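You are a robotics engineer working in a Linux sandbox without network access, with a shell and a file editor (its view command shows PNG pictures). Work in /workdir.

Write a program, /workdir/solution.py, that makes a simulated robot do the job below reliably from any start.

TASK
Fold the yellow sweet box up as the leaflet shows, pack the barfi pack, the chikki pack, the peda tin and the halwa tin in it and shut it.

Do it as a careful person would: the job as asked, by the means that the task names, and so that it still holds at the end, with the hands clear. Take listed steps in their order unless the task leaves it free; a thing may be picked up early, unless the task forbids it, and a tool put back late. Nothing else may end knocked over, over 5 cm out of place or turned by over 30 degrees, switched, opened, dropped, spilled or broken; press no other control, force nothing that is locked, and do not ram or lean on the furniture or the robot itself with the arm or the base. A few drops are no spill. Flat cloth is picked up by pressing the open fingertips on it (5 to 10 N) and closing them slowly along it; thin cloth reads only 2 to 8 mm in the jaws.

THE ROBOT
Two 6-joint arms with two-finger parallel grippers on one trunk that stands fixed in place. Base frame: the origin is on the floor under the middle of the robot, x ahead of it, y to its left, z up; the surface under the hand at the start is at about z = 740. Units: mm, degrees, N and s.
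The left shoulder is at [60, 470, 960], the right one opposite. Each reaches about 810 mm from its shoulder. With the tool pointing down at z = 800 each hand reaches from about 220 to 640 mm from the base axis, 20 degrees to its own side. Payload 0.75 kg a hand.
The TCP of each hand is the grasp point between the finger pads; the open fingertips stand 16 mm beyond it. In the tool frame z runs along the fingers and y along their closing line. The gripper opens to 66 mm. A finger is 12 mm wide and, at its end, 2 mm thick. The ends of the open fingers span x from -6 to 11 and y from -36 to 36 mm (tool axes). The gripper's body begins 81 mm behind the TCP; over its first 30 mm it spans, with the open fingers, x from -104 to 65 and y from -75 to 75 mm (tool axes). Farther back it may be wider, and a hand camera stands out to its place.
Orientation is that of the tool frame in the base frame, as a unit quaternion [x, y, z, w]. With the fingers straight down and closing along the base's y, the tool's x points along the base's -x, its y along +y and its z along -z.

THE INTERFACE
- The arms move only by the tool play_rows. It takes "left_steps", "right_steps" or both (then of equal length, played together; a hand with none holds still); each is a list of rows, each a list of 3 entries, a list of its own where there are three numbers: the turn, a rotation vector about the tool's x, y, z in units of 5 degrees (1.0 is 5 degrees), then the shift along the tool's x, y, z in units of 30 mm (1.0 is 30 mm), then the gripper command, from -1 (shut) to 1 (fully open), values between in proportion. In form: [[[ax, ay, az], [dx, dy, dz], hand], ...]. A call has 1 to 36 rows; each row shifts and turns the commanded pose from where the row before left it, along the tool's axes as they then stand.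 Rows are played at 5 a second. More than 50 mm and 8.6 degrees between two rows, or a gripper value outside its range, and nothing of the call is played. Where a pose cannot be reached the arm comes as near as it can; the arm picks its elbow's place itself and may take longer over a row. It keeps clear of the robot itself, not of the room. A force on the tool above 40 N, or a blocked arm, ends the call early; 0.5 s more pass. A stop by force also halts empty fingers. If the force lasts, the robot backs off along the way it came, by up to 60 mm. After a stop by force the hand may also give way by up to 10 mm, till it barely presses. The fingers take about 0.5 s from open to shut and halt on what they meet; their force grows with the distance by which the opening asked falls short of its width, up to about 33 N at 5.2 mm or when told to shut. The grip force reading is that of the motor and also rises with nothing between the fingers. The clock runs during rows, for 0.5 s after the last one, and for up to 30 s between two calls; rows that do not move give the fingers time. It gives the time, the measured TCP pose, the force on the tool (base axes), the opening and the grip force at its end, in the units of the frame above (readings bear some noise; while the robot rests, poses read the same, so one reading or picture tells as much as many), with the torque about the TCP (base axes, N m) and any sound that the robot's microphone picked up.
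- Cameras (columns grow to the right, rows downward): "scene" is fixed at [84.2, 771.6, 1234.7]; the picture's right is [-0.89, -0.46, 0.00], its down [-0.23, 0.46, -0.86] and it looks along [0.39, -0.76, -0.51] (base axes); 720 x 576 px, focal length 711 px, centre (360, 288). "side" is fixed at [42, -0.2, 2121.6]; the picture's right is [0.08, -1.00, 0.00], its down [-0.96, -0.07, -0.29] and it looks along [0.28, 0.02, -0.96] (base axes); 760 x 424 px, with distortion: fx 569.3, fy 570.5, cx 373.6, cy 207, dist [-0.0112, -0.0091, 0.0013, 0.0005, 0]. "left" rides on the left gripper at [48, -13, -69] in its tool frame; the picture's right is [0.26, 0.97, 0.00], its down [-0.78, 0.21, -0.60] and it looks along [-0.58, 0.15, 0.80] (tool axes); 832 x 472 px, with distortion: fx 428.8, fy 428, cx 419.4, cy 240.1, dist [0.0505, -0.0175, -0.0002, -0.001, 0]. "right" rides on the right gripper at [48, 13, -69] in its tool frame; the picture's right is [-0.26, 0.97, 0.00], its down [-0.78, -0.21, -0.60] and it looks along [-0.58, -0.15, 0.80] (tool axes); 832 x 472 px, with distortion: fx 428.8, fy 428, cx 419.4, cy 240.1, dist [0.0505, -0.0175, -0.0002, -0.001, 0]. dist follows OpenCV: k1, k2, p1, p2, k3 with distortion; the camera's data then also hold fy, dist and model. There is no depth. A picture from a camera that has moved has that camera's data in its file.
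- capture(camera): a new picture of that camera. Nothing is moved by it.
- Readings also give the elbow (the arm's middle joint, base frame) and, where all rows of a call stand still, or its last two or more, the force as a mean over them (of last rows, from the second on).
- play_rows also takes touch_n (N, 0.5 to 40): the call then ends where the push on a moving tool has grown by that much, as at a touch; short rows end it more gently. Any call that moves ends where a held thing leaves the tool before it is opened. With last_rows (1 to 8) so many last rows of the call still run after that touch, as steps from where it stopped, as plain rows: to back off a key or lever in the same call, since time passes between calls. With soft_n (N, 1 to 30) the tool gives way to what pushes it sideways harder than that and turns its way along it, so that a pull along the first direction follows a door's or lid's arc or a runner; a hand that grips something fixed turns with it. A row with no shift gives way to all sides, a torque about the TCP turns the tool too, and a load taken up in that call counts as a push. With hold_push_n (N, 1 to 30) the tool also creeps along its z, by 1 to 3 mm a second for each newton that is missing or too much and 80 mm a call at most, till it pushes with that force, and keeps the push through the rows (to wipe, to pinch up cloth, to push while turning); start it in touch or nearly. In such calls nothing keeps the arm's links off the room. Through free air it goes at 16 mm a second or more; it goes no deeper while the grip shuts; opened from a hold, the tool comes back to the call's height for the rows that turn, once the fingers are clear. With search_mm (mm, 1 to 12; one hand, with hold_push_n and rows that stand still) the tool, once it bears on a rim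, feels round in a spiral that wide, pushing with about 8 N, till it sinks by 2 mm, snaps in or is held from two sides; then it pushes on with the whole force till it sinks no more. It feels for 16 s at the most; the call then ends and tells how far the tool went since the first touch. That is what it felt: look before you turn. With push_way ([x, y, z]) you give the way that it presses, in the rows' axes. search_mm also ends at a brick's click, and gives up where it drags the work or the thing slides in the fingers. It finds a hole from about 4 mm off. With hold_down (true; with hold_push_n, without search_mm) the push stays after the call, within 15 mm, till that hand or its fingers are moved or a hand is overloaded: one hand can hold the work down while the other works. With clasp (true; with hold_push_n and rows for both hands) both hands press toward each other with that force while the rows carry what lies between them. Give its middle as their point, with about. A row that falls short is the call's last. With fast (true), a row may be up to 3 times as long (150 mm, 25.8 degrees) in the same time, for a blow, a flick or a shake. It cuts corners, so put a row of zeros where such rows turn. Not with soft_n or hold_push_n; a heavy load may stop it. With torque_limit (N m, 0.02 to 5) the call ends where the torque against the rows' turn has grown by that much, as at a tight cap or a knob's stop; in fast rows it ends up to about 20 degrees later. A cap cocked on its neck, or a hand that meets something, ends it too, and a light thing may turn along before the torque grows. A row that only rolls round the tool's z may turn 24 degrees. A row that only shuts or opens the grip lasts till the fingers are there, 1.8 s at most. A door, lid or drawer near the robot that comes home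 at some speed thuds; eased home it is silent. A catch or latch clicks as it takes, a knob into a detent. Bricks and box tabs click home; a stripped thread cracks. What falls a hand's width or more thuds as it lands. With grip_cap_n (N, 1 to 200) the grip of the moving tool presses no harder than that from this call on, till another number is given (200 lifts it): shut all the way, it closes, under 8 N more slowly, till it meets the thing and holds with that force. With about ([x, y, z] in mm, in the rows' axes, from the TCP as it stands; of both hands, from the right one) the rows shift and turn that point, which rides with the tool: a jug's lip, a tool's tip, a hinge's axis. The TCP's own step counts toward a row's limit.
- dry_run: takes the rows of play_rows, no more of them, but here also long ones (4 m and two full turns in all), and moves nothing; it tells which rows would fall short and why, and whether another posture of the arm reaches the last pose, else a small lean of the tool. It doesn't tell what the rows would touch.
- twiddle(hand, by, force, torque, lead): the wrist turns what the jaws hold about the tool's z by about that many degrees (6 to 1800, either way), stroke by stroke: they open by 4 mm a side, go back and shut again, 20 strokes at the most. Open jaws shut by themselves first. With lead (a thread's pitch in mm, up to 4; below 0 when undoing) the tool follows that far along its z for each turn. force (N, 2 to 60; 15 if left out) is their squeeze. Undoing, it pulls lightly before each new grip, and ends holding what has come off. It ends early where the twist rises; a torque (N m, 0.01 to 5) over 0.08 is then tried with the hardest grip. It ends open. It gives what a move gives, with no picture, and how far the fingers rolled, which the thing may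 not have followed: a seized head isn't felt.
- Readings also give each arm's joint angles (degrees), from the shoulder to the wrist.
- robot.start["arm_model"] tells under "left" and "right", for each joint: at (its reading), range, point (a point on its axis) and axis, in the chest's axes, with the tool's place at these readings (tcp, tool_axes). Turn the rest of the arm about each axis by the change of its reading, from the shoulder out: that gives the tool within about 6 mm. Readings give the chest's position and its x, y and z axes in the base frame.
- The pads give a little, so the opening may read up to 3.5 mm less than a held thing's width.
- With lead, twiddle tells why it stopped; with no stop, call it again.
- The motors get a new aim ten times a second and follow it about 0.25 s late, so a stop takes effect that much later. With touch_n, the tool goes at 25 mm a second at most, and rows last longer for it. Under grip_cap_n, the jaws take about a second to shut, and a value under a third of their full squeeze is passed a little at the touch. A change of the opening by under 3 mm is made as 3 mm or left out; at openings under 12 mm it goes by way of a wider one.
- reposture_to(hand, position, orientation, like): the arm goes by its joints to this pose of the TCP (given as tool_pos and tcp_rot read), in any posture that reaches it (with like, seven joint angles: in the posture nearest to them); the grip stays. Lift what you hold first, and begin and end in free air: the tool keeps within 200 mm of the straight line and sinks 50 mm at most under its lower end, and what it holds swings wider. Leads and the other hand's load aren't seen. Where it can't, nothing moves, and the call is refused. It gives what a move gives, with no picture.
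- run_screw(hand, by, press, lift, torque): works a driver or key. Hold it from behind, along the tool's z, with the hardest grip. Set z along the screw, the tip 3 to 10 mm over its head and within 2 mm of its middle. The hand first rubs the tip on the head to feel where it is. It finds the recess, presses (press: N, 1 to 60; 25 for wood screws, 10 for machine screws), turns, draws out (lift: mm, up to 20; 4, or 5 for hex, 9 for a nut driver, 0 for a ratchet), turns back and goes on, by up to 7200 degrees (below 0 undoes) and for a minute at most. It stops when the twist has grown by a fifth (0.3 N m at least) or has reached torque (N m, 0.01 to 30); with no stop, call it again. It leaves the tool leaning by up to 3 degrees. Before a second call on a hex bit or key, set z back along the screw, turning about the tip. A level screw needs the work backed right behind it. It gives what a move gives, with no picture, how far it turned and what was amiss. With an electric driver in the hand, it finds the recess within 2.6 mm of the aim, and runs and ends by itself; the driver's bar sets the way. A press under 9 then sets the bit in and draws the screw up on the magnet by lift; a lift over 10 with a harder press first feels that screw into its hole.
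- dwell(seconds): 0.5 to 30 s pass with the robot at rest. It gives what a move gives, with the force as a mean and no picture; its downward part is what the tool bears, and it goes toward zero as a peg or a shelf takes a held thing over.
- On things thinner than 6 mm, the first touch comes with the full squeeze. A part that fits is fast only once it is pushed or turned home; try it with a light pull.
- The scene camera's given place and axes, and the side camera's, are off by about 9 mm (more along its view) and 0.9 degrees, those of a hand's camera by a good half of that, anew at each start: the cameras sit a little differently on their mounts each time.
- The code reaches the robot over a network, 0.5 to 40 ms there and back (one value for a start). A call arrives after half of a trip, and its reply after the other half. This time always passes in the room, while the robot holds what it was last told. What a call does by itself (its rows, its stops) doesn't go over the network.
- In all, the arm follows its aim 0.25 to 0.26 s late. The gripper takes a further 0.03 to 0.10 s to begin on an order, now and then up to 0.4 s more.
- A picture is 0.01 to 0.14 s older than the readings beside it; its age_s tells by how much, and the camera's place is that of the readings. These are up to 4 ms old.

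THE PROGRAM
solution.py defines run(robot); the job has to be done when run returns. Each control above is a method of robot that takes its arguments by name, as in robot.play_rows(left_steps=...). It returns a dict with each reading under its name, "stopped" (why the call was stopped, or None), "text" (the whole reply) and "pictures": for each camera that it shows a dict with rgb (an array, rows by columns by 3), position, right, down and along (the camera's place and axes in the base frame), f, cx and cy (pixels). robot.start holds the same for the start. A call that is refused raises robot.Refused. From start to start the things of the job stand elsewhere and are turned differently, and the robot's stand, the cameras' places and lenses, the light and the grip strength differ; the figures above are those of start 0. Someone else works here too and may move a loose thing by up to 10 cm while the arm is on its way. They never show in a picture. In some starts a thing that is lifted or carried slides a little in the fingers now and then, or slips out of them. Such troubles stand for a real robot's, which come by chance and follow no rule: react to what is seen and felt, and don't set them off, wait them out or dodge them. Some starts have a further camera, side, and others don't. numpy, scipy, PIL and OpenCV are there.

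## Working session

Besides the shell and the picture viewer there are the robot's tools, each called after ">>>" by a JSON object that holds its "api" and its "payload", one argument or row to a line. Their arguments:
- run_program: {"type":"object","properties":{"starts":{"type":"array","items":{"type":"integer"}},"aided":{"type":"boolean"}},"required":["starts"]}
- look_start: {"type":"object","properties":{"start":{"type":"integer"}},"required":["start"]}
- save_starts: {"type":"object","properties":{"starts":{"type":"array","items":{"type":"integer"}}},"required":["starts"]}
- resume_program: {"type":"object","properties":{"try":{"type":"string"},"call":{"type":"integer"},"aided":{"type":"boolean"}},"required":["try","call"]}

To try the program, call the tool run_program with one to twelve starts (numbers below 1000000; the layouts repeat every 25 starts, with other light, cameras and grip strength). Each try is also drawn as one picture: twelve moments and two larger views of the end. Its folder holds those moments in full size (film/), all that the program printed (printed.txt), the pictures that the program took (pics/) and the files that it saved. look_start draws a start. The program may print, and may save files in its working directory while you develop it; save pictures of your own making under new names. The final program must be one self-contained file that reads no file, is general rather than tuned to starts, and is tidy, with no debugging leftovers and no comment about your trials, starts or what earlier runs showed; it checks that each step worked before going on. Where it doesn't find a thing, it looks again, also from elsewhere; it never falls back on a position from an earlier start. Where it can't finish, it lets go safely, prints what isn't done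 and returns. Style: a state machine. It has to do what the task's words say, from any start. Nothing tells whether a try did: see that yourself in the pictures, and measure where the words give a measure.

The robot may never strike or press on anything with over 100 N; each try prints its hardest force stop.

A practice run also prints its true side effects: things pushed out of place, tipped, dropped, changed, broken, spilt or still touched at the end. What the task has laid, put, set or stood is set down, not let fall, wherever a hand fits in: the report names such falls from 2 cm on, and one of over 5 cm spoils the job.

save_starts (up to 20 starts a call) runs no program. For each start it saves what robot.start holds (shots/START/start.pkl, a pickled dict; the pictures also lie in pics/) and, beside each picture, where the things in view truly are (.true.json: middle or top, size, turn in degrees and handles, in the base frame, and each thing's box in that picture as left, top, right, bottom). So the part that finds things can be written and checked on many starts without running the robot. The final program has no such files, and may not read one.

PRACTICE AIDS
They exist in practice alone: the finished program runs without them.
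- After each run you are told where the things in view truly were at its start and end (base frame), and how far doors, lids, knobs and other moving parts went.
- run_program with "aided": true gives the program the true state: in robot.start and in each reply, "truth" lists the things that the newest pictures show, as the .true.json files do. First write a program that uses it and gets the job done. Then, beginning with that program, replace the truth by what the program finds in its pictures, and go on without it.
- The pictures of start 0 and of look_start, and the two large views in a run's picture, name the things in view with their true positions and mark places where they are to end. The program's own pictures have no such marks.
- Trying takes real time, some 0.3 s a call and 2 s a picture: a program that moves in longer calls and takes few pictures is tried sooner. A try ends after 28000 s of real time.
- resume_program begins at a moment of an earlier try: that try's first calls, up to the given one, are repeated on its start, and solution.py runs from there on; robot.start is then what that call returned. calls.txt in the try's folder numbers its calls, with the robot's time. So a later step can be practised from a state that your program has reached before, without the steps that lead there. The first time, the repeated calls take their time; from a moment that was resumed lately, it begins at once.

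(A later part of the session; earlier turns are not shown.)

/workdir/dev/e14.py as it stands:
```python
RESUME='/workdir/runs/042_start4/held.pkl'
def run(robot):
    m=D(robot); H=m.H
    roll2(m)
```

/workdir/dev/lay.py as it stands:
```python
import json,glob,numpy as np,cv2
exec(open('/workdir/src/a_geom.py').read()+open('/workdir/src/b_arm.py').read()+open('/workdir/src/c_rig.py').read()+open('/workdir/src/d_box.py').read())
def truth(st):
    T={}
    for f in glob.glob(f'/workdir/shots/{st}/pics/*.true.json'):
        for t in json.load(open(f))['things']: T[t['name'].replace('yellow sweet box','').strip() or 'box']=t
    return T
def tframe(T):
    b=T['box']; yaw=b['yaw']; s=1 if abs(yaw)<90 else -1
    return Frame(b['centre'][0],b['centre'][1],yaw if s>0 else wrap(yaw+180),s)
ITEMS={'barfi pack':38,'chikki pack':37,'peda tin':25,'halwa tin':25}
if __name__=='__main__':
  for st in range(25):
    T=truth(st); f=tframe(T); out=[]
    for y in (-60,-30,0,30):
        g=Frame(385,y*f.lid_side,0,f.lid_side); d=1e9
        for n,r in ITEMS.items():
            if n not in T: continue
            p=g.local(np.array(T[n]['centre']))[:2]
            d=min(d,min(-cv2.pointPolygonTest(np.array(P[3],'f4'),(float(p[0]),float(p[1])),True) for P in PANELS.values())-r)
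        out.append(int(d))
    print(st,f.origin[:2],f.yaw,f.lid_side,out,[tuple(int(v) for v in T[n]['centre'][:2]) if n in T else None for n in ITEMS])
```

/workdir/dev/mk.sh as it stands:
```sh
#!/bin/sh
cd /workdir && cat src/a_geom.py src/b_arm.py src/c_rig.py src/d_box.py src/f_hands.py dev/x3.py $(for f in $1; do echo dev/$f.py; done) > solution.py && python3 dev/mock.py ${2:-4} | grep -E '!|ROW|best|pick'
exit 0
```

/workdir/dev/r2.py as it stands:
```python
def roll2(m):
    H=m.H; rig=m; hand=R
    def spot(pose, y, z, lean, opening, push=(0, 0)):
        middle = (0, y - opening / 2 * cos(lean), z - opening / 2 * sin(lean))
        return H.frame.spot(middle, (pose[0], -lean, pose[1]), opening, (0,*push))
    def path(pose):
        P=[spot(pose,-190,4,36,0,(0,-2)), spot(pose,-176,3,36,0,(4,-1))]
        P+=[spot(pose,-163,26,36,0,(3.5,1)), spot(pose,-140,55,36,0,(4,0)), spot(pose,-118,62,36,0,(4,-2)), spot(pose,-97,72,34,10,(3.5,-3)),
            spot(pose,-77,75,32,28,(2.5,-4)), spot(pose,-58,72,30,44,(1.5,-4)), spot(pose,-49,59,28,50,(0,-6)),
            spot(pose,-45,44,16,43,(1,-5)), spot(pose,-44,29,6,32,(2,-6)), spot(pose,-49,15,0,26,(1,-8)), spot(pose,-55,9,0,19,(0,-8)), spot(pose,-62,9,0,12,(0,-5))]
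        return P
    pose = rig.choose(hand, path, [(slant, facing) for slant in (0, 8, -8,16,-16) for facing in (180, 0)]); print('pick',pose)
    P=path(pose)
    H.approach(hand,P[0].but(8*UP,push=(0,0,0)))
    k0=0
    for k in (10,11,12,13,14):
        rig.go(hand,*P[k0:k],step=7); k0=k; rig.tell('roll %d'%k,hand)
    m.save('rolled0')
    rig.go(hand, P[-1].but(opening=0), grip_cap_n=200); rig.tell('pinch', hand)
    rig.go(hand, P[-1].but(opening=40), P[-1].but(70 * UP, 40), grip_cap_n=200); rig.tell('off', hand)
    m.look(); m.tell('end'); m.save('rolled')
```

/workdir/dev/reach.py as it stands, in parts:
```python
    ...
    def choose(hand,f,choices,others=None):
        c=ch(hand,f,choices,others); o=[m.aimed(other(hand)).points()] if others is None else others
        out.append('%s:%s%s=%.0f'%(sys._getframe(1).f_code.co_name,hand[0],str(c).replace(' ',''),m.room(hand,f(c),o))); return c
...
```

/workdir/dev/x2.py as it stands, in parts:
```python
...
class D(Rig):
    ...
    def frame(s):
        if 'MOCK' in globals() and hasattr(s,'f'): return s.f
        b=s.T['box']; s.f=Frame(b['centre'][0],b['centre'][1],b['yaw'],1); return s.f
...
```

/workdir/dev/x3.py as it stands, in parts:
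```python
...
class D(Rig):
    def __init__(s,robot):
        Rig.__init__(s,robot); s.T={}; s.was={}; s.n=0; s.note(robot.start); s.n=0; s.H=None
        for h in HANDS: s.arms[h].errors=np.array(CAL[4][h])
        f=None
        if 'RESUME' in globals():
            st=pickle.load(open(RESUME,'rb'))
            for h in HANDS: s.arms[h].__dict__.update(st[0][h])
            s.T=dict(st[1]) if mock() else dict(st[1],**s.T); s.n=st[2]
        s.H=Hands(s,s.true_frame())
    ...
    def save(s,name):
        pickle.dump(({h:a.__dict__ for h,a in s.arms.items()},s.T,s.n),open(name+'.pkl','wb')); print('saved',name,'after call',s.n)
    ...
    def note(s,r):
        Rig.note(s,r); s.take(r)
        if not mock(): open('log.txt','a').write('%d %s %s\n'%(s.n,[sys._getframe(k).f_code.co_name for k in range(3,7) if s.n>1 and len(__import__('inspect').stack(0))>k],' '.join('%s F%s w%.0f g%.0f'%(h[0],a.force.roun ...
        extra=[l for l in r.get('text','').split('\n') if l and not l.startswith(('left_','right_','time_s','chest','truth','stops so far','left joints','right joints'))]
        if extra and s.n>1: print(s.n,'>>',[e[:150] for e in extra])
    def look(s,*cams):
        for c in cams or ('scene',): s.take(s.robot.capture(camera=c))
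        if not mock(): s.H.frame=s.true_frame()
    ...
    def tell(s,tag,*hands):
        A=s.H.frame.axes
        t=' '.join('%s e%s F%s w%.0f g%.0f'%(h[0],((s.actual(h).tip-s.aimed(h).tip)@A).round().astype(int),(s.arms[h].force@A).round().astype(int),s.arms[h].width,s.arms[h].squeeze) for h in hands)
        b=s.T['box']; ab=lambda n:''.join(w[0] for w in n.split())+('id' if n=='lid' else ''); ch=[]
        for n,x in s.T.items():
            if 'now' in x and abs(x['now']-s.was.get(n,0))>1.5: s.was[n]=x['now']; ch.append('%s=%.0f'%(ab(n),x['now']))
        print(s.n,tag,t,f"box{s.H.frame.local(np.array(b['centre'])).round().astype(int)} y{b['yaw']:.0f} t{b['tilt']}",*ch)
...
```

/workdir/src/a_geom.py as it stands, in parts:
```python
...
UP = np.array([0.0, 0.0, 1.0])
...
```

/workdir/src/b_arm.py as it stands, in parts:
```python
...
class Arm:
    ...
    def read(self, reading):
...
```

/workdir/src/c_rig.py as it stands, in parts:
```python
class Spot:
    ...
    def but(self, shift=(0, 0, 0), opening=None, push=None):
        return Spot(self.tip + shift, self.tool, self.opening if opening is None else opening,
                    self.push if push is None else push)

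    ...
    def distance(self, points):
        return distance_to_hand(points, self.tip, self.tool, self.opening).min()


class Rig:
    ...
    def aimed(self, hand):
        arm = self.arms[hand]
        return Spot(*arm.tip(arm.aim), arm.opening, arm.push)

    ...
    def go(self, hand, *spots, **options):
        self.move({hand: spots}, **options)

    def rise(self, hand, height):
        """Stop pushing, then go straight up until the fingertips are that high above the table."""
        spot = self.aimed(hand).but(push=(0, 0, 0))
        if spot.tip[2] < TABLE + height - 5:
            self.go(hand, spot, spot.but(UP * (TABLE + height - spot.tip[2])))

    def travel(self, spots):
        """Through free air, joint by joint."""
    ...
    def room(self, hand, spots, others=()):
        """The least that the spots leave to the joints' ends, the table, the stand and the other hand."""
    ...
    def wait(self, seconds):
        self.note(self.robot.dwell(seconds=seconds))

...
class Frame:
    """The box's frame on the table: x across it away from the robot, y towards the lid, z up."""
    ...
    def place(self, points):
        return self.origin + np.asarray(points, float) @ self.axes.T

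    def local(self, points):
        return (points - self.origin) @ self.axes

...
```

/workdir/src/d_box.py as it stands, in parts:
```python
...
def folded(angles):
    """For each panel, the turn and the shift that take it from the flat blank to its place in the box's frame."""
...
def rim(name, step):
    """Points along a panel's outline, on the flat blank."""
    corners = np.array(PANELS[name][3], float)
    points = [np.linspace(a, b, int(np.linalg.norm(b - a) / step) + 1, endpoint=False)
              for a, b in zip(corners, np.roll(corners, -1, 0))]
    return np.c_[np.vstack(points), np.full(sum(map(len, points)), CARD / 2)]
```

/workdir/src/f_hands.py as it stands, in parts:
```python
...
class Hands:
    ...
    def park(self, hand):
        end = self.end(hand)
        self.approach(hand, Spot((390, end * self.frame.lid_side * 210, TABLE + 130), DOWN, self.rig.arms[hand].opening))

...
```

>>> {"api": "resume_program", "payload": {
  "try": "042_start4",
  "call": 115,
  "aided": true
}}

```text
start 4: the program ran to its end; ended at 332 s after 11 calls; force stops 0; side effects: sweet box is still touched; picture: runs/044_start4/film.png
truly, at the start (base frame, mm): yellow sweet box middle [381.0, -28.0, 741.0], turned 13.0 degrees; barfi pack middle [377.0, -422.0, 751.0], turned -134.0 degrees; yellow sweet box inside top [381.0, -26.0, 743.0], turned 13.0 degrees; chikki pack middle [495.0, -452.0, 750.0], turned -146.0 degrees; peda tin middle [536.0, 279.0, 751.0], turned -115.0 degrees; halwa tin middle [580.0, 379.0, 751.0], turned -88.0 degrees; yellow sweet box lid middle [338.0, 157.0, 741.0], turned to -0.0 degrees (shut 90.0, open 0.0); yellow sweet box back wall middle [359.0, 67.0, 741.0], turned to -0.0 degrees (shut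 90.0, open 0.0); yellow sweet box left lid wing middle [243.0, 137.0, 741.0], turned to 0.0 degrees (shut 90.0, open 0.0); yellow sweet box left front ear middle [300.0, -147.0, 741.0], turned to -0.0 degrees (shut 90.0, open 0.0); yellow sweet box left back ear middle [255.0, 42.0, 741.0], turned to 0.0 degrees (shut 90.0, open 0.0); yellow sweet box lid flap middle [318.0, 242.0, 741.0], turned to 0.0 degrees (shut 90.0, open 0.0); yellow sweet box front wall middle [404.0, -122.0, 741.0], turned to -0.0 degrees (shut 90.0, open 0.0); yellow sweet box right lid wing middle [431.0, 182.0, 741.0], turned to 0.0 degrees (shut 90.0, open 0.0); yellow sweet box wall top middle [410.0, -150.0, 741.0], turned to -0.0 degrees (shut 90.0, open 0.0); yellow sweet box inner wall middle [417.0, -178.0, 741.0], turned to -0.0 degrees (shut 90.0, open 0.0)
truly, at the end (base frame, mm): yellow sweet box middle [390.0, -16.0, 741.0], turned 6.0 degrees; barfi pack middle [377.0, -422.0, 751.0], turned -134.0 degrees; yellow sweet box inside top [390.0, -15.0, 743.0], turned 6.0 degrees; chikki pack middle [495.0, -452.0, 750.0], turned -146.0 degrees; peda tin middle [536.0, 279.0, 751.0], turned -115.0 degrees; halwa tin middle [580.0, 379.0, 751.0], turned -88.0 degrees; yellow sweet box inner wall middle [398.0, -100.0, 800.0], turned to 72.7 degrees (shut 90.0, open 0.0); yellow sweet box back wall middle [380.0, 80.0, 742.0], turned to 0.4 degrees (shut 90.0, open 0.0); yellow sweet box wall top middle [401.0, -121.0, 784.0], turned to 25.9 degrees (shut 90.0, open 0.0); yellow sweet box right back ear middle [436.0, 60.0, 767.0], turned to 84.1 degrees (shut 90.0, open 0.0); yellow sweet box left back ear middle [329.0, 47.0, 769.0], turned to 88.4 degrees (shut 90.0, open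 0.0); yellow sweet box front wall middle [399.0, -104.0, 761.0], turned to 50.6 degrees (shut 90.0, open 0.0); yellow sweet box left front ear middle [344.0, -92.0, 769.0], turned to 84.4 degrees (shut 90.0, open 0.0); yellow sweet box right front ear middle [449.0, -79.0, 767.0], turned to 89.2 degrees (shut 90.0, open 0.0); yellow sweet box right side middle [471.0, -8.0, 767.0], turned to 90.1 degrees (shut 90.0, open 0.0); yellow sweet box left side middle [307.0, -25.0, 767.0], turned to 86.5 degrees (shut 90.0, open 0.0)
truly, parts that move: yellow sweet box lid turns from 90 (shut) to 0 (open) degrees: -0 at the start, -0.2 to -0 on the way, -0.2 at the end; yellow sweet box back wall turns from 90 (shut) to 0 (open) degrees: -0 at the start, -0 to 0.4 on the way, 0.4 at the end; yellow sweet box left lid wing turns from 90 (shut) to 0 (open) degrees: 0 at the start, 0 to 0 on the way, 0 at the end; yellow sweet box left front ear turns from 90 (shut) to 0 (open) degrees: -0 at the start, -0 to 90 on the way, 84.4 at the end; yellow sweet box left back ear turns from 90 (shut) to 0 (open) degrees: 0 at the start, 0 to 88.4 on the way, 88.4 at the end; yellow sweet box lid flap turns from 90 (shut) to 0 (open) degrees: 0 at the start, 0 to 0 on the way, 0 at the end; yellow sweet box front wall turns from 90 (shut) to 0 (open) degrees: -0 at the start, -0 to 90.6 on the way, 50.6 at the end; yellow sweet box right lid wing turns from 90 (shut) to 0 (open) degrees: 0 at the start, 0 to 0 on the way, 0 at the end
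pick (0, 180)
119 roll 10 r e[0 2 0] F[-4 -4  5] w43 g1 box[0 1 1] y6 t0 lfe=89 lbe=88 fw=80 wt=14 iw=107 rfe=89 rbe=84 ls=88 rs=87
120 roll 11 r e[-3  3 -3] F[ 1 -1  5] w32 g1 box[0 1 1] y6 t0 fw=87 wt=12 iw=128 rs=90
121 roll 12 r e[-3  3 -2] F[-5 -5  8] w26 g3 box[0 1 1] y6 t0 fw=90 wt=18 iw=137 ls=90
122 roll 13 r e[-4  2 -4] F[1 3 4] w19 g3 box[0 1 1] y6 t0 wt=36 iw=129
123 roll 14 r e[-4  3 -7] F[ 9 12 -5] w14 g9 box[0 1 1] y6 t0 wt=47 iw=126
saved rolled0 after call 123
124 pinch r e[-4  1 -7] F[ 0  3 -7] w8 g25 box[0 1 2] y6 t0 wt=57 iw=122
125 off r e[ -2  -5 -10] F[ 1  1 -5] w40 g0 box[0 1 1] y6 t0 lfe=84 fw=51 wt=26 iw=73 ls=86
126 end  box[0 0 1] y6 t0
saved rolled after call 126
```

```bash
cd /workdir; python3 - <<'E'
p='dev/r2.py'; s=open(p).read()
s=s.replace("spot(pose,-49,15,0,26,(1,-8)), spot(pose,-55,9,0,19,(0,-8)), spot(pose,-62,9,0,12,(0,-5))]","spot(pose,-49,20,0,26,(1,-5)), spot(pose,-55,19,0,19,(0,-3)), spot(pose,-62,19,0,12,(0,-3))]")
s=s.replace("(10,11,12,13,14)","(13,)")
a=s.index("    rig.go(hand, P[-1].but(opening=0)"); b=s.index("    rig.go(hand, P[-1].but(opening=40)")
s=s[:a]+'''    rig.go(hand, P[-1].but(opening=0,push=-8*UP), grip_cap_n=12); rig.tell('pinch', hand)
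    for f in (14,19,24,28):
        rig.go(hand, P[-1].but(opening=0,push=-f*UP)); rig.tell('down', hand)
    rig.go(hand, P[-1].but(opening=0,push=-3*UP))
'''+s[b:]
open(p,'w').write(s)
E
dev/mk.sh "r2 e14"
```

```text
pick (0, 180)
```

>>> {"api": "resume_program", "payload": {
  "try": "042_start4",
  "call": 115,
  "aided": true
}}

```text
start 4: the program ran to its end; ended at 336 s after 13 calls; force stops 0; side effects: sweet box is still touched; picture: runs/045_start4/film.png
truly, at the start (base frame, mm): yellow sweet box middle [381.0, -28.0, 741.0], turned 13.0 degrees; barfi pack middle [377.0, -422.0, 751.0], turned -134.0 degrees; yellow sweet box inside top [381.0, -26.0, 743.0], turned 13.0 degrees; chikki pack middle [495.0, -452.0, 750.0], turned -146.0 degrees; peda tin middle [536.0, 279.0, 751.0], turned -115.0 degrees; halwa tin middle [580.0, 379.0, 751.0], turned -88.0 degrees; yellow sweet box lid middle [338.0, 157.0, 741.0], turned to -0.0 degrees (shut 90.0, open 0.0); yellow sweet box back wall middle [359.0, 67.0, 741.0], turned to -0.0 degrees (shut 90.0, open 0.0); yellow sweet box left lid wing middle [243.0, 137.0, 741.0], turned to 0.0 degrees (shut 90.0, open 0.0); yellow sweet box left front ear middle [300.0, -147.0, 741.0], turned to -0.0 degrees (shut 90.0, open 0.0); yellow sweet box left back ear middle [255.0, 42.0, 741.0], turned to 0.0 degrees (shut 90.0, open 0.0); yellow sweet box lid flap middle [318.0, 242.0, 741.0], turned to 0.0 degrees (shut 90.0, open 0.0); yellow sweet box front wall middle [404.0, -122.0, 741.0], turned to -0.0 degrees (shut 90.0, open 0.0); yellow sweet box right lid wing middle [431.0, 182.0, 741.0], turned to 0.0 degrees (shut 90.0, open 0.0); yellow sweet box wall top middle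 [410.0, -150.0, 741.0], turned to -0.0 degrees (shut 90.0, open 0.0); yellow sweet box inner wall middle [417.0, -178.0, 741.0], turned to -0.0 degrees (shut 90.0, open 0.0)
truly, at the end (base frame, mm): yellow sweet box middle [390.0, -16.0, 741.0], turned 6.0 degrees; barfi pack middle [377.0, -422.0, 751.0], turned -134.0 degrees; yellow sweet box inside top [390.0, -15.0, 743.0], turned 6.0 degrees; chikki pack middle [495.0, -452.0, 750.0], turned -146.0 degrees; peda tin middle [536.0, 279.0, 751.0], turned -115.0 degrees; halwa tin middle [580.0, 379.0, 751.0], turned -88.0 degrees; yellow sweet box back wall middle [380.0, 80.0, 742.0], turned to 0.4 degrees (shut 90.0, open 0.0); yellow sweet box inner wall middle [398.0, -96.0, 797.0], turned to 77.1 degrees (shut 90.0, open 0.0); yellow sweet box right back ear middle [436.0, 60.0, 767.0], turned to 84.1 degrees (shut 90.0, open 0.0); yellow sweet box left back ear middle [329.0, 47.0, 769.0], turned to 88.4 degrees (shut 90.0, open 0.0); yellow sweet box wall top middle [400.0, -120.0, 785.0], turned to 31.3 degrees (shut 90.0, open 0.0); yellow sweet box front wall middle [399.0, -104.0, 762.0], turned to 51.7 degrees (shut 90.0, open 0.0); yellow sweet box left front ear middle [343.0, -92.0, 769.0], turned to 84.5 degrees (shut 90.0, open 0.0); yellow sweet box right front ear middle [449.0, -80.0, 767.0], turned to 89.2 degrees (shut 90.0, open 0.0); yellow sweet box right side middle [471.0, -8.0, 767.0], turned to 90.2 degrees (shut 90.0, open 0.0); yellow sweet box left side middle [307.0, -25.0, 767.0], turned to 86.4 degrees (shut 90.0, open 0.0)
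truly, parts that move: yellow sweet box lid turns from 90 (shut) to 0 (open) degrees: -0 at the start, -0.2 to -0 on the way, -0.2 at the end; yellow sweet box back wall turns from 90 (shut) to 0 (open) degrees: -0 at the start, -0 to 1 on the way, 0.4 at the end; yellow sweet box left lid wing turns from 90 (shut) to 0 (open) degrees: 0 at the start, 0 to 0 on the way, 0 at the end; yellow sweet box left front ear turns from 90 (shut) to 0 (open) degrees: -0 at the start, -0 to 90 on the way, 84.5 at the end; yellow sweet box left back ear turns from 90 (shut) to 0 (open) degrees: 0 at the start, 0 to 88.4 on the way, 88.4 at the end; yellow sweet box lid flap turns from 90 (shut) to 0 (open) degrees: 0 at the start, 0 to 0 on the way, 0 at the end; yellow sweet box front wall turns from 90 (shut) to 0 (open) degrees: -0 at the start, -0 to 90.6 on the way, 51.7 at the end; yellow sweet box right lid wing turns from 90 (shut) to 0 (open) degrees: 0 at the start, 0 to 0 on the way, 0 at the end
pick (0, 180)
120 roll 13 r e[-2  3 -1] F[5 5 0] w21 g10 box[0 1 1] y6 t0 lfe=90 lbe=88 fw=90 wt=21 iw=135 rfe=90 rbe=84 ls=90 rs=90
saved rolled0 after call 120
121 pinch r e[-2  6 -1] F[8 9 2] w19 g11 box[0 1 1] y6 t0 wt=25
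122 down r e[-3  3 -6] F[ 2  4 10] w14 g11 box[0 1 1] y6 t0 wt=42 iw=128
123 down r e[ -5   1 -11] F[3 5 9] w9 g12 box[0 1 1] y6 t0 wt=57 iw=122
124 down r e[ -6   0 -14] F[ 4  6 13] w9 g12 box[0 1 1] y6 t0 wt=59 iw=120
125 down r e[ -7   0 -17] F[ 7  8 14] w9 g11 box[0 1 1] y6 t0
127 off r e[-2 -1 -6] F[ 2  1 -4] w40 g0 box[0 1 1] y6 t0 lfe=84 fw=52 wt=31 iw=77 ls=86
128 end  box[0 0 1] y6 t0
saved rolled after call 128
```

```bash
cd /workdir; python3 - <<'E'
p='dev/r2.py'; s=open(p).read()
s=s.replace("middle = (0, y -","middle = (28, y -")
s=s.replace("spot(pose,-49,20,0,26,(1,-5)), spot(pose,-55,19,0,19,(0,-3)), spot(pose,-62,19,0,12,(0,-3))]","spot(pose,-49,17,0,26,(1,-7)), spot(pose,-55,12,0,19,(0,-5)), spot(pose,-62,10,0,12,(0,-3))]")
s=s.replace("for slant in (0, 8, -8,16,-16) for facing in (180, 0)]","for slant in (6,0,12) for facing in (180,)]")
s=s.replace("(13,)","(14,)")
a=s.index("    m.save('rolled0')")
s=s[:a]+'''    rig.go(hand, P[-1].but(opening=0,push=-4*UP), grip_cap_n=12); rig.tell('pinch', hand)
    m.save('rolled0')
    seat(m)
def seat(m):
    H=m.H
    def spot(pose,z,f=0): return H.frame.spot((-58,-67,z),pose,0,(0,0,-f))
    pose=m.choose(L,lambda pose:[spot(pose,55),spot(pose,85)],[(-lx,ly,f) for lx in (15,22,28) for ly in (15,25,32) for f in (270,90,225,45)]); print('pick',pose)
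    m.rise(L,75); m.travel({L:spot(pose,78).but(H.frame.axes@(-10,50,0))}); m.go(L,spot(pose,72),free=True)
    for f in (0,6,12,18,23):
        m.go(L,spot(pose,58,f),step=6); m.tell('press',L,R)
    m.go(L,spot(pose,58),spot(pose,80),spot(pose,90).but(H.frame.axes@(0,80,0))); m.tell('lifted',R)
    a=m.aimed(R).but(push=(0,0,0)); m.go(R,a.but(opening=30),a.but(70*UP,30),grip_cap_n=200); m.tell('off',R)
    H.park(R); H.park(L); m.look(); m.tell('end'); m.save('rolled')
'''
open(p,'w').write(s)
E
dev/mk.sh "r2 e14"
```

```text
pick (6, 180)
pick (-15, 15, 90)
  !call 123 hands 7 table 86 margin 30 x 216 seat roll2
```

>>> {"api": "resume_program", "payload": {
  "try": "042_start4",
  "call": 115,
  "aided": true
}}

```text
start 4: the program ran to its end; ended at 355 s after 19 calls; force stops 0; side effects: sweet box front is still touched; sweet box inner is still touched; picture: runs/046_start4/film.png
truly, at the start (base frame, mm): yellow sweet box middle [381.0, -28.0, 741.0], turned 13.0 degrees; barfi pack middle [377.0, -422.0, 751.0], turned -134.0 degrees; yellow sweet box inside top [381.0, -26.0, 743.0], turned 13.0 degrees; chikki pack middle [495.0, -452.0, 750.0], turned -146.0 degrees; peda tin middle [536.0, 279.0, 751.0], turned -115.0 degrees; halwa tin middle [580.0, 379.0, 751.0], turned -88.0 degrees; yellow sweet box lid middle [338.0, 157.0, 741.0], turned to -0.0 degrees (shut 90.0, open 0.0); yellow sweet box back wall middle [359.0, 67.0, 741.0], turned to -0.0 degrees (shut 90.0, open 0.0); yellow sweet box left lid wing middle [243.0, 137.0, 741.0], turned to 0.0 degrees (shut 90.0, open 0.0); yellow sweet box left front ear middle [300.0, -147.0, 741.0], turned to -0.0 degrees (shut 90.0, open 0.0); yellow sweet box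 left back ear middle [255.0, 42.0, 741.0], turned to 0.0 degrees (shut 90.0, open 0.0); yellow sweet box lid flap middle [318.0, 242.0, 741.0], turned to 0.0 degrees (shut 90.0, open 0.0); yellow sweet box front wall middle [404.0, -122.0, 741.0], turned to -0.0 degrees (shut 90.0, open 0.0); yellow sweet box right lid wing middle [431.0, 182.0, 741.0], turned to 0.0 degrees (shut 90.0, open 0.0); yellow sweet box wall top middle [410.0, -150.0, 741.0], turned to -0.0 degrees (shut 90.0, open 0.0); yellow sweet box inner wall middle [417.0, -178.0, 741.0], turned to -0.0 degrees (shut 90.0, open 0.0)
truly, at the end (base frame, mm): yellow sweet box middle [376.0, -157.0, 831.0], turned -4.0 degrees; barfi pack middle [377.0, -422.0, 751.0], turned -134.0 degrees; yellow sweet box inside top [376.0, -155.0, 832.0], turned -4.0 degrees; chikki pack middle [495.0, -452.0, 750.0], turned -146.0 degrees; peda tin middle [536.0, 279.0, 751.0], turned -115.0 degrees; halwa tin middle [580.0, 379.0, 751.0], turned -88.0 degrees; yellow sweet box inner wall middle [360.0, -198.0, 879.0], turned to 98.5 degrees (shut 90.0, open 0.0); yellow sweet box front wall middle [359.0, -218.0, 876.0], turned to 86.9 degrees (shut 90.0, open 0.0); yellow sweet box wall top middle [353.0, -208.0, 901.0], turned to 50.8 degrees (shut 90.0, open 0.0); yellow sweet box right side middle [448.0, -155.0, 876.0], turned to 90.6 degrees (shut 90.0, open 0.0); yellow sweet box left front ear middle [310.0, -210.0, 861.0], turned to 89.4 degrees (shut 90.0, open 0.0); yellow sweet box left side middle [291.0, -143.0, 834.0], turned to 89.9 degrees (shut 90.0, open 0.0); yellow sweet box right back ear middle [432.0, -85.0, 848.0], turned to 84.0 degrees (shut 90.0, open 0.0); yellow sweet box lid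 flap middle [414.0, 108.0, 762.0], turned to 0.2 degrees (shut 90.0, open 0.0); yellow sweet box back wall middle [390.0, -65.0, 804.0], turned to 1.9 degrees (shut 90.0, open 0.0); yellow sweet box left back ear middle [327.0, -66.0, 816.0], turned to 57.7 degrees (shut 90.0, open 0.0)
truly, parts that move: yellow sweet box lid turns from 90 (shut) to 0 (open) degrees: -0 at the start, -0.2 to 1.6 on the way, 1.6 at the end; yellow sweet box back wall turns from 90 (shut) to 0 (open) degrees: -0 at the start, -0.1 to 1.9 on the way, 1.9 at the end; yellow sweet box left lid wing turns from 90 (shut) to 0 (open) degrees: 0 at the start, 0 to 0.4 on the way, 0.4 at the end; yellow sweet box left front ear turns from 90 (shut) to 0 (open) degrees: -0 at the start, -0 to 90 on the way, 89.4 at the end; yellow sweet box left back ear turns from 90 (shut) to 0 (open) degrees: 0 at the start, 0 to 88.4 on the way, 57.7 at the end; yellow sweet box lid flap turns from 90 (shut) to 0 (open) degrees: 0 at the start, 0 to 0.2 on the way, 0.2 at the end; yellow sweet box front wall turns from 90 (shut) to 0 (open) degrees: -0 at the start, -0 to 90.6 on the way, 86.9 at the end; yellow sweet box right lid wing turns from 90 (shut) to 0 (open) degrees: 0 at the start, 0 to 0 on the way, 0 at the end
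pick (6, 180)
120 roll 14 r e[-2  4  2] F[7 5 0] w15 g12 box[1 1 1] y6 t0 lfe=90 lbe=88 fw=91 wt=42 iw=128 rfe=90 rbe=84 ls=90 rs=90
121 pinch r e[-2  2  0] F[1 2 7] w13 g10 box[1 1 1] y6 t0 wt=47 iw=126
saved rolled0 after call 121
pick (-15, 15, 90)
  !call 123 hands 7 table 86 margin 30 x 216 seat roll2
125 press l e[0 0 1] F[ 1 -2  2] w0 g20 r e[-1  0 -1] F[-1  0  8] w8 g12 box[1 1 2] y6 t0 wt=60 iw=120
126 press l e[-1  2 -3] F[-1  5  8] w0 g20 r e[-1  0 -1] F[0 1 7] w8 g12 box[1 1 1] y6 t0
127 press l e[-1  2 -4] F[ 1  1 16] w0 g20 r e[-1  0 -1] F[0 0 7] w8 g12 box[1 1 2] y6 t0
128 press l e[-1  2 -4] F[ 0  5 20] w0 g19 r e[-1  0 -2] F[-1  0  6] w9 g12 box[1 1 1] y6 t0 wt=62 iw=118
129 press l e[-1  2 -5] F[ 4 -9 26] w0 g19 r e[-1  0 -3] F[0 0 5] w9 g12 box[1 1 2] y6 t0 wt=72 iw=108
130 lifted r e[-2  1 -3] F[-1  0  7] w9 g12 box[1 1 1] y6 t0 wt=74 iw=106
131 off r e[-2 -2 -6] F[ 1  2 -5] w30 g2 box[  5 -14  55] y6 t13 fw=88 wt=52 iw=101
134 end  box[ 0  0 91] y-4 t23 lid=2 bw=2 lbe=58 iw=98
saved rolled after call 134
```

```bash
cd /workdir; cat > /tmp/geo.py <<'E'
import sys; sys.path.insert(0,'/workdir/dev')
from lay import *
A={}
for st in range(25):
    T=truth(st); 
    if 'inner wall' not in T: continue
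    f=tframe(T)
    for n,t in T.items():
        if 'pivot' in t:
            c=f.local(np.array(t['centre'])); p=f.local(np.array(t['pivot']))
            A.setdefault(n,[]).append((abs(c[0]),c[1],abs(p[0]),p[1]))
for n,v in A.items(): print(n,len(v),np.mean(v,0).round(2))
E
python3 /tmp/geo.py; ls runs/004_start0/pics | head -30
```

```text
right front ear 9 [106.85 -97.69 107.62 -68.3 ]
wall top 21 [   0.56 -126.23    0.61 -122.62]
front wall 19 [  0.54 -97.27   0.49 -71.63]
inner wall 22 [   0.74 -154.62    0.68 -129.41]
right side 8 [ 1.0723e+02 -1.2000e-01  8.1510e+01 -6.0000e-02]
right back ear 9 [107.32  96.76 107.79  68.16]
right lid wing 14 [ 96.28 192.29  77.08 189.13]
back wall 21 [ 0.52 97.26  0.32 71.55]
left front ear 18 [106.99 -97.53 107.73 -68.31]
lid 20 [  0.78 189.12   0.68 122.54]
left side 14 [106.99   0.22  81.63   0.18]
left lid wing 15 [ 95.93 192.6   76.6  189.49]
left back ear 15 [106.61  96.95 107.57  68.47]
lid flap 15 [  1.21 276.65   1.2  255.52]
000_left.json
000_left.png
000_right.json
000_right.png
000_scene.json
000_scene.png
000_side.json
000_side.png
003_right.json
003_right.png
006_right.json
006_right.png
008_right.json
008_right.png
010_right.json
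010_right.png
013_right.json
013_right.png
015_right.json
015_right.png
019_left.json
019_left.png
021_left.json
021_left.png
024_left.json
024_left.png
026_left.json
026_left.png
029_left.json
029_left.png
```

```bash
cd /workdir; python3 - <<'E'
p='dev/r2.py'; s=open(p).read()
s=s.replace("for f in (0,6,12,18,23):\n        m.go(L,spot(pose,58,f),step=6); m.tell('press',L,R)","""m.go(R,m.aimed(R).but(push=-8*UP))
    for f in (12,20,24,27,30,33):
        m.go(L,spot(pose,56,f),step=6); m.wait(1); m.tell('press',L,R)
        if 'click' in m.heard: break""")
s=s.replace("m.go(R,a.but(opening=30),a.but(70*UP,30),grip_cap_n=200)","m.go(R,a.but(opening=60),a.but(70*UP,60),grip_cap_n=200)")
open(p,'w').write(s)
p='dev/x3.py'; s=open(p).read()
s=s.replace("s.T={}; s.was={};","s.T={}; s.was={}; s.heard='';").replace("        if extra and s.n>1:","        s.heard+=' '.join(extra)\n        if extra and s.n>1:")
open(p,'w').write(s)
open('dev/e14.py','w').write('''RESUME='/workdir/runs/046_start4/rolled0.pkl'
def run(robot):
    m=D(robot); H=m.H
    seat(m)
''')
E
dev/mk.sh "r2 e14"
```

```text
pick (-15, 15, 90)
  !call 123 hands 7 table 86 margin 30 x 217 seat run
```

>>> {"api": "resume_program", "payload": {
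  "try": "046_start4",
  "call": 121,
  "aided": true
}}

```text
start 4: the program ran to its end; ended at 367 s after 21 calls; force stops 0; side effects: none; picture: runs/047_start4/film.png
truly, at the start (base frame, mm): yellow sweet box middle [381.0, -28.0, 741.0], turned 13.0 degrees; barfi pack middle [377.0, -422.0, 751.0], turned -134.0 degrees; yellow sweet box inside top [381.0, -26.0, 743.0], turned 13.0 degrees; chikki pack middle [495.0, -452.0, 750.0], turned -146.0 degrees; peda tin middle [536.0, 279.0, 751.0], turned -115.0 degrees; halwa tin middle [580.0, 379.0, 751.0], turned -88.0 degrees; yellow sweet box lid middle [338.0, 157.0, 741.0], turned to -0.0 degrees (shut 90.0, open 0.0); yellow sweet box back wall middle [359.0, 67.0, 741.0], turned to -0.0 degrees (shut 90.0, open 0.0); yellow sweet box left lid wing middle [243.0, 137.0, 741.0], turned to 0.0 degrees (shut 90.0, open 0.0); yellow sweet box left front ear middle [300.0, -147.0, 741.0], turned to -0.0 degrees (shut 90.0, open 0.0); yellow sweet box left back ear middle [255.0, 42.0, 741.0], turned to 0.0 degrees (shut 90.0, open 0.0); yellow sweet box lid flap middle [318.0, 242.0, 741.0], turned to 0.0 degrees (shut 90.0, open 0.0); yellow sweet box front wall middle [404.0, -122.0, 741.0], turned to -0.0 degrees (shut 90.0, open 0.0); yellow sweet box right lid wing middle [431.0, 182.0, 741.0], turned to 0.0 degrees (shut 90.0, open 0.0); yellow sweet box wall top middle [410.0, -150.0, 741.0], turned to -0.0 degrees (shut 90.0, open 0.0); yellow sweet box inner wall middle [417.0, -178.0, 741.0], turned to -0.0 degrees (shut 90.0, open 0.0)
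truly, at the end (base frame, mm): yellow sweet box middle [392.0, -12.0, 742.0], turned 7.0 degrees; barfi pack middle [377.0, -422.0, 751.0], turned -134.0 degrees; yellow sweet box inside top [391.0, -11.0, 743.0], turned 7.0 degrees; chikki pack middle [495.0, -452.0, 750.0], turned -146.0 degrees; peda tin middle [536.0, 279.0, 751.0], turned -115.0 degrees; halwa tin middle [580.0, 379.0, 751.0], turned -88.0 degrees; yellow sweet box wall top middle [405.0, -115.0, 785.0], turned to 33.5 degrees (shut 90.0, open 0.0); yellow sweet box inner wall middle [402.0, -92.0, 798.0], turned to 73.3 degrees (shut 90.0, open 0.0); yellow sweet box lid middle [367.0, 175.0, 742.0], turned to -0.0 degrees (shut 90.0, open 0.0); yellow sweet box lid flap middle [356.0, 262.0, 742.0], turned to 0.2 degrees (shut 90.0, open 0.0); yellow sweet box right lid wing middle [462.0, 191.0, 742.0], turned to 0.5 degrees (shut 90.0, open 0.0); yellow sweet box front wall middle [403.0, -99.0, 762.0], turned to 52.1 degrees (shut 90.0, open 0.0); yellow sweet box left front ear middle [347.0, -90.0, 769.0], turned to 84.5 degrees (shut 90.0, open 0.0); yellow sweet box left lid wing middle [271.0, 166.0, 742.0], turned to 0.4 degrees (shut 90.0, open 0.0); yellow sweet box back wall middle [379.0, 84.0, 742.0], turned to -0.0 degrees (shut 90.0, open 0.0); yellow sweet box right front ear middle [452.0, -74.0, 767.0], turned to 89.5 degrees (shut 90.0, open 0.0)
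truly, parts that move: yellow sweet box lid turns from 90 (shut) to 0 (open) degrees: -0 at the start, -0.2 to -0 on the way, -0 at the end; yellow sweet box back wall turns from 90 (shut) to 0 (open) degrees: -0 at the start, -0.1 to 0.2 on the way, -0 at the end; yellow sweet box left lid wing turns from 90 (shut) to 0 (open) degrees: 0 at the start, 0 to 0.4 on the way, 0.4 at the end; yellow sweet box left front ear turns from 90 (shut) to 0 (open) degrees: -0 at the start, -0 to 90 on the way, 84.5 at the end; yellow sweet box left back ear turns from 90 (shut) to 0 (open) degrees: 0 at the start, 0 to 88.4 on the way, 88.2 at the end; yellow sweet box lid flap turns from 90 (shut) to 0 (open) degrees: 0 at the start, 0 to 0.2 on the way, 0.2 at the end; yellow sweet box front wall turns from 90 (shut) to 0 (open) degrees: -0 at the start, -0 to 90.6 on the way, 52.1 at the end; yellow sweet box right lid wing turns from 90 (shut) to 0 (open) degrees: 0 at the start, 0 to 0.5 on the way, 0.5 at the end
pick (-15, 15, 90)
  !call 123 hands 7 table 86 margin 30 x 217 seat run
127 press l e[ -5  10 -24] F[1 0 4] w0 g20 r e[-2  0 -2] F[ 0  1 12] w9 g10 box[0 0 1] y6 t0 lfe=90 lbe=88 fw=90 wt=60 iw=119 rfe=90 rbe=84 ls=90 rs=91
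129 press l e[  1  17 -31] F[2 3 8] w0 g20 r e[-2  0 -2] F[-1  2 12] w9 g10 box[0 0 1] y6 t0
131 press l e[  2  20 -35] F[ 5 -6 12] w0 g20 r e[-2  0 -2] F[-1  0 12] w9 g10 box[0 0 1] y6 t0
133 press l e[  5  23 -38] F[ 5 -1 13] w0 g20 r e[-2  0 -2] F[ 0  1 12] w9 g10 box[0 0 1] y6 t0
135 press l e[  7  26 -41] F[ 6 -3 15] w0 g20 r e[-3  0 -2] F[-1  0 13] w9 g10 box[0 0 1] y6 t0
137 press l e[ 10  30 -46] F[ 9 -9 15] w0 g19 r e[-3  0 -2] F[-1  1 12] w9 g10 box[0 0 1] y6 t0
138 lifted r e[-3  0 -3] F[-3 -1 12] w9 g10 box[-2  0  2] y7 t0
139 off r e[ 0 -1 -4] F[ 0  1 -5] w60 g0 box[1 4 2] y7 t0 lfe=84 fw=52 wt=34 iw=73 ls=86
142 end  box[0 0 2] y7 t0
saved rolled after call 142
```

```bash
cd /workdir; python3 - <<'E'
p='dev/r2.py'; s=open(p).read()
s=s.replace("""    for f in (12,20,24,27,30,33):
        m.go(L,spot(pose,56,f),step=6);""","""    m.go(L,spot(pose,58),spot(pose,57,3),step=5); m.tell('touch',L)
    for f in (12,20,24,27,30,33):
        m.go(L,spot(pose,56,f),step=6);""").replace("(-58,-67,z)","(-58,-69,z)")
open(p,'w').write(s)
E
dev/mk.sh "r2 e14"
```

```text
pick (-15, 15, 90)
  !call 123 hands 6 table 86 margin 30 x 218 seat run
```

>>> {"api": "resume_program", "payload": {
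  "try": "046_start4",
  "call": 121,
  "aided": true
}}

```text
start 4: the program ran to its end; ended at 358 s after 14 calls; force stops 0; side effects: none; picture: runs/048_start4/film.png
truly, at the start (base frame, mm): yellow sweet box middle [381.0, -28.0, 741.0], turned 13.0 degrees; barfi pack middle [377.0, -422.0, 751.0], turned -134.0 degrees; yellow sweet box inside top [381.0, -26.0, 743.0], turned 13.0 degrees; chikki pack middle [495.0, -452.0, 750.0], turned -146.0 degrees; peda tin middle [536.0, 279.0, 751.0], turned -115.0 degrees; halwa tin middle [580.0, 379.0, 751.0], turned -88.0 degrees; yellow sweet box lid middle [338.0, 157.0, 741.0], turned to -0.0 degrees (shut 90.0, open 0.0); yellow sweet box back wall middle [359.0, 67.0, 741.0], turned to -0.0 degrees (shut 90.0, open 0.0); yellow sweet box left lid wing middle [243.0, 137.0, 741.0], turned to 0.0 degrees (shut 90.0, open 0.0); yellow sweet box left front ear middle [300.0, -147.0, 741.0], turned to -0.0 degrees (shut 90.0, open 0.0); yellow sweet box left back ear middle [255.0, 42.0, 741.0], turned to 0.0 degrees (shut 90.0, open 0.0); yellow sweet box lid flap middle [318.0, 242.0, 741.0], turned to 0.0 degrees (shut 90.0, open 0.0); yellow sweet box front wall middle [404.0, -122.0, 741.0], turned to -0.0 degrees (shut 90.0, open 0.0); yellow sweet box right lid wing middle [431.0, 182.0, 741.0], turned to 0.0 degrees (shut 90.0, open 0.0); yellow sweet box wall top middle [410.0, -150.0, 741.0], turned to -0.0 degrees (shut 90.0, open 0.0); yellow sweet box inner wall middle [417.0, -178.0, 741.0], turned to -0.0 degrees (shut 90.0, open 0.0)
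truly, at the end (base frame, mm): yellow sweet box middle [391.0, -16.0, 742.0], turned 6.0 degrees; barfi pack middle [377.0, -422.0, 751.0], turned -134.0 degrees; yellow sweet box inside top [391.0, -15.0, 743.0], turned 6.0 degrees; chikki pack middle [495.0, -452.0, 750.0], turned -146.0 degrees; peda tin middle [536.0, 279.0, 751.0], turned -115.0 degrees; halwa tin middle [580.0, 379.0, 751.0], turned -88.0 degrees; yellow sweet box lid middle [370.0, 172.0, 742.0], turned to -0.0 degrees (shut 90.0, open 0.0); yellow sweet box lid flap middle [361.0, 259.0, 742.0], turned to 0.2 degrees (shut 90.0, open 0.0); yellow sweet box wall top middle [398.0, -84.0, 793.0], turned to 79.2 degrees (shut 90.0, open 0.0); yellow sweet box right lid wing middle [466.0, 185.0, 742.0], turned to 0.6 degrees (shut 90.0, open 0.0); yellow sweet box front wall middle [399.0, -88.0, 767.0], turned to 89.6 degrees (shut 90.0, open 0.0); yellow sweet box left front ear middle [347.0, -90.0, 767.0], turned to 89.6 degrees (shut 90.0, open 0.0); yellow sweet box inner wall middle [398.0, -81.0, 769.0], turned to 99.8 degrees (shut 90.0, open 0.0); yellow sweet box right front ear middle [450.0, -79.0, 767.0], turned to 89.6 degrees (shut 90.0, open 0.0); yellow sweet box left lid wing middle [274.0, 165.0, 742.0], turned to 0.4 degrees (shut 90.0, open 0.0); yellow sweet box back wall middle [380.0, 80.0, 742.0], turned to 0.0 degrees (shut 90.0, open 0.0)
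truly, parts that move: yellow sweet box lid turns from 90 (shut) to 0 (open) degrees: -0 at the start, -0.2 to -0 on the way, -0 at the end; yellow sweet box back wall turns from 90 (shut) to 0 (open) degrees: -0 at the start, -0.6 to 0.2 on the way, 0 at the end; yellow sweet box left lid wing turns from 90 (shut) to 0 (open) degrees: 0 at the start, 0 to 0.4 on the way, 0.4 at the end; yellow sweet box left front ear turns from 90 (shut) to 0 (open) degrees: -0 at the start, -0 to 89.6 on the way, 89.6 at the end; yellow sweet box left back ear turns from 90 (shut) to 0 (open) degrees: 0 at the start, 0 to 88.4 on the way, 88.4 at the end; yellow sweet box lid flap turns from 90 (shut) to 0 (open) degrees: 0 at the start, 0 to 0.2 on the way, 0.2 at the end; yellow sweet box front wall turns from 90 (shut) to 0 (open) degrees: -0 at the start, -0 to 90.6 on the way, 89.6 at the end; yellow sweet box right lid wing turns from 90 (shut) to 0 (open) degrees: 0 at the start, 0 to 0.6 on the way, 0.6 at the end
pick (-15, 15, 90)
  !call 123 hands 6 table 86 margin 30 x 218 seat run
126 touch l e[ 0  1 -3] F[ 1 -2  7] w0 g20 box[0 0 2] y6 t0 lfe=90 lbe=88 fw=90 wt=60 iw=119 rfe=90 rbe=84 ls=90 rs=91
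128 press l e[ 0  1 -2] F[ 0  0 16] w0 g20 r e[-1  0 -2] F[ 1  1 10] w9 g10 box[0 0 2] y6 t0 wt=64 iw=116
129 >> ['heard: click, click']
130 press l e[ 0  2 -3] F[ 0 -3 25] w0 g20 r e[-2  0 -4] F[2 3 8] w9 g11 box[0 0 1] y6 t0 wt=81 iw=100
131 lifted r e[-2  0 -4] F[ 1  1 10] w9 g11 box[0 0 1] y6 t0
132 off r e[-2 -2 -4] F[ 1  1 -5] w60 g0 box[0 0 2] y6 t0
135 end  box[0 0 2] y6 t0
saved rolled after call 135
```

```bash
cd /workdir; cat > dev/e16.py <<'E'
RESUME='/workdir/runs/048_start4/rolled.pkl'
def walls(m):
    ang={'front':90,'top':85,'inner':95}
    for s in ('far','near'): ang.update({s+' side':90,s+' front ear':90,s+' back ear':86})
    pl=folded(ang)
    return np.vstack([m.H.frame.place(rim(n,8)@pl[n][0].T+pl[n][1]) for n in ang])
def run(robot):
    m=D(robot); H=m.H
    for gy in (-25,-45,-65):
      H.frame=Frame(385,gy,0,1); W=walls(m)
      for y in (140,155,170):
        print('best',gy,y,[(lean,f,int(m.room(R,[H.frame.spot((0,y,3),(0,-lean,f))])),int(H.frame.spot((0,y,3),(0,-lean,f)).distance(W))) for lean in (22,28,34,40) for f in (90,270)])
E
dev/mk.sh e16
```

```text
best -25 140 [(22, 90, -7, 20), (22, 270, -7, 11), (28, 90, 6, 12), (28, 270, 6, 6), (34, 90, 12, 4), (34, 270, 12, 3), (40, 90, 7, -1), (40, 270, 9, -1)]
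best -25 155 [(22, 90, -18, 32), (22, 270, -18, 6), (28, 90, -4, 24), (28, 270, -4, 2), (34, 90, 5, 14), (34, 270, 5, -2), (40, 90, 7, 4), (40, 270, 9, -3)]
best -25 170 [(22, 90, -18, 27), (22, 270, -18, 10), (28, 90, -20, 20), (28, 270, -20, 3), (34, 90, -3, 15), (34, 270, -3, -3), (40, 90, 3, 10), (40, 270, 3, -3)]
best -45 140 [(22, 90, 7, 20), (22, 270, 7, 11), (28, 90, 15, 12), (28, 270, 15, 6), (34, 90, 20, 4), (34, 270, 19, 3), (40, 90, 7, -1), (40, 270, 9, -1)]
best -45 155 [(22, 90, -2, 32), (22, 270, -2, 6), (28, 90, 8, 24), (28, 270, 8, 2), (34, 90, 14, 14), (34, 270, 14, -2), (40, 90, 7, 4), (40, 270, 9, -3)]
best -45 170 [(22, 90, -18, 27), (22, 270, -18, 10), (28, 90, 0, 20), (28, 270, 0, 3), (34, 90, 8, 15), (34, 270, 8, -3), (40, 90, 7, 10), (40, 270, 9, -3)]
best -65 140 [(22, 90, 17, 20), (22, 270, 17, 11), (28, 90, 23, 12), (28, 270, 23, 6), (34, 90, 23, 4), (34, 270, 19, 3), (40, 90, 7, -1), (40, 270, 9, -1)]
best -65 155 [(22, 90, 10, 32), (22, 270, 10, 6), (28, 90, 17, 24), (28, 270, 17, 2), (34, 90, 22, 14), (34, 270, 19, -2), (40, 90, 7, 4), (40, 270, 9, -3)]
best -65 170 [(22, 90, 1, 27), (22, 270, 1, 10), (28, 90, 11, 20), (28, 270, 11, 3), (34, 90, 16, 15), (34, 270, 16, -3), (40, 90, 7, 10), (40, 270, 9, -3)]
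```

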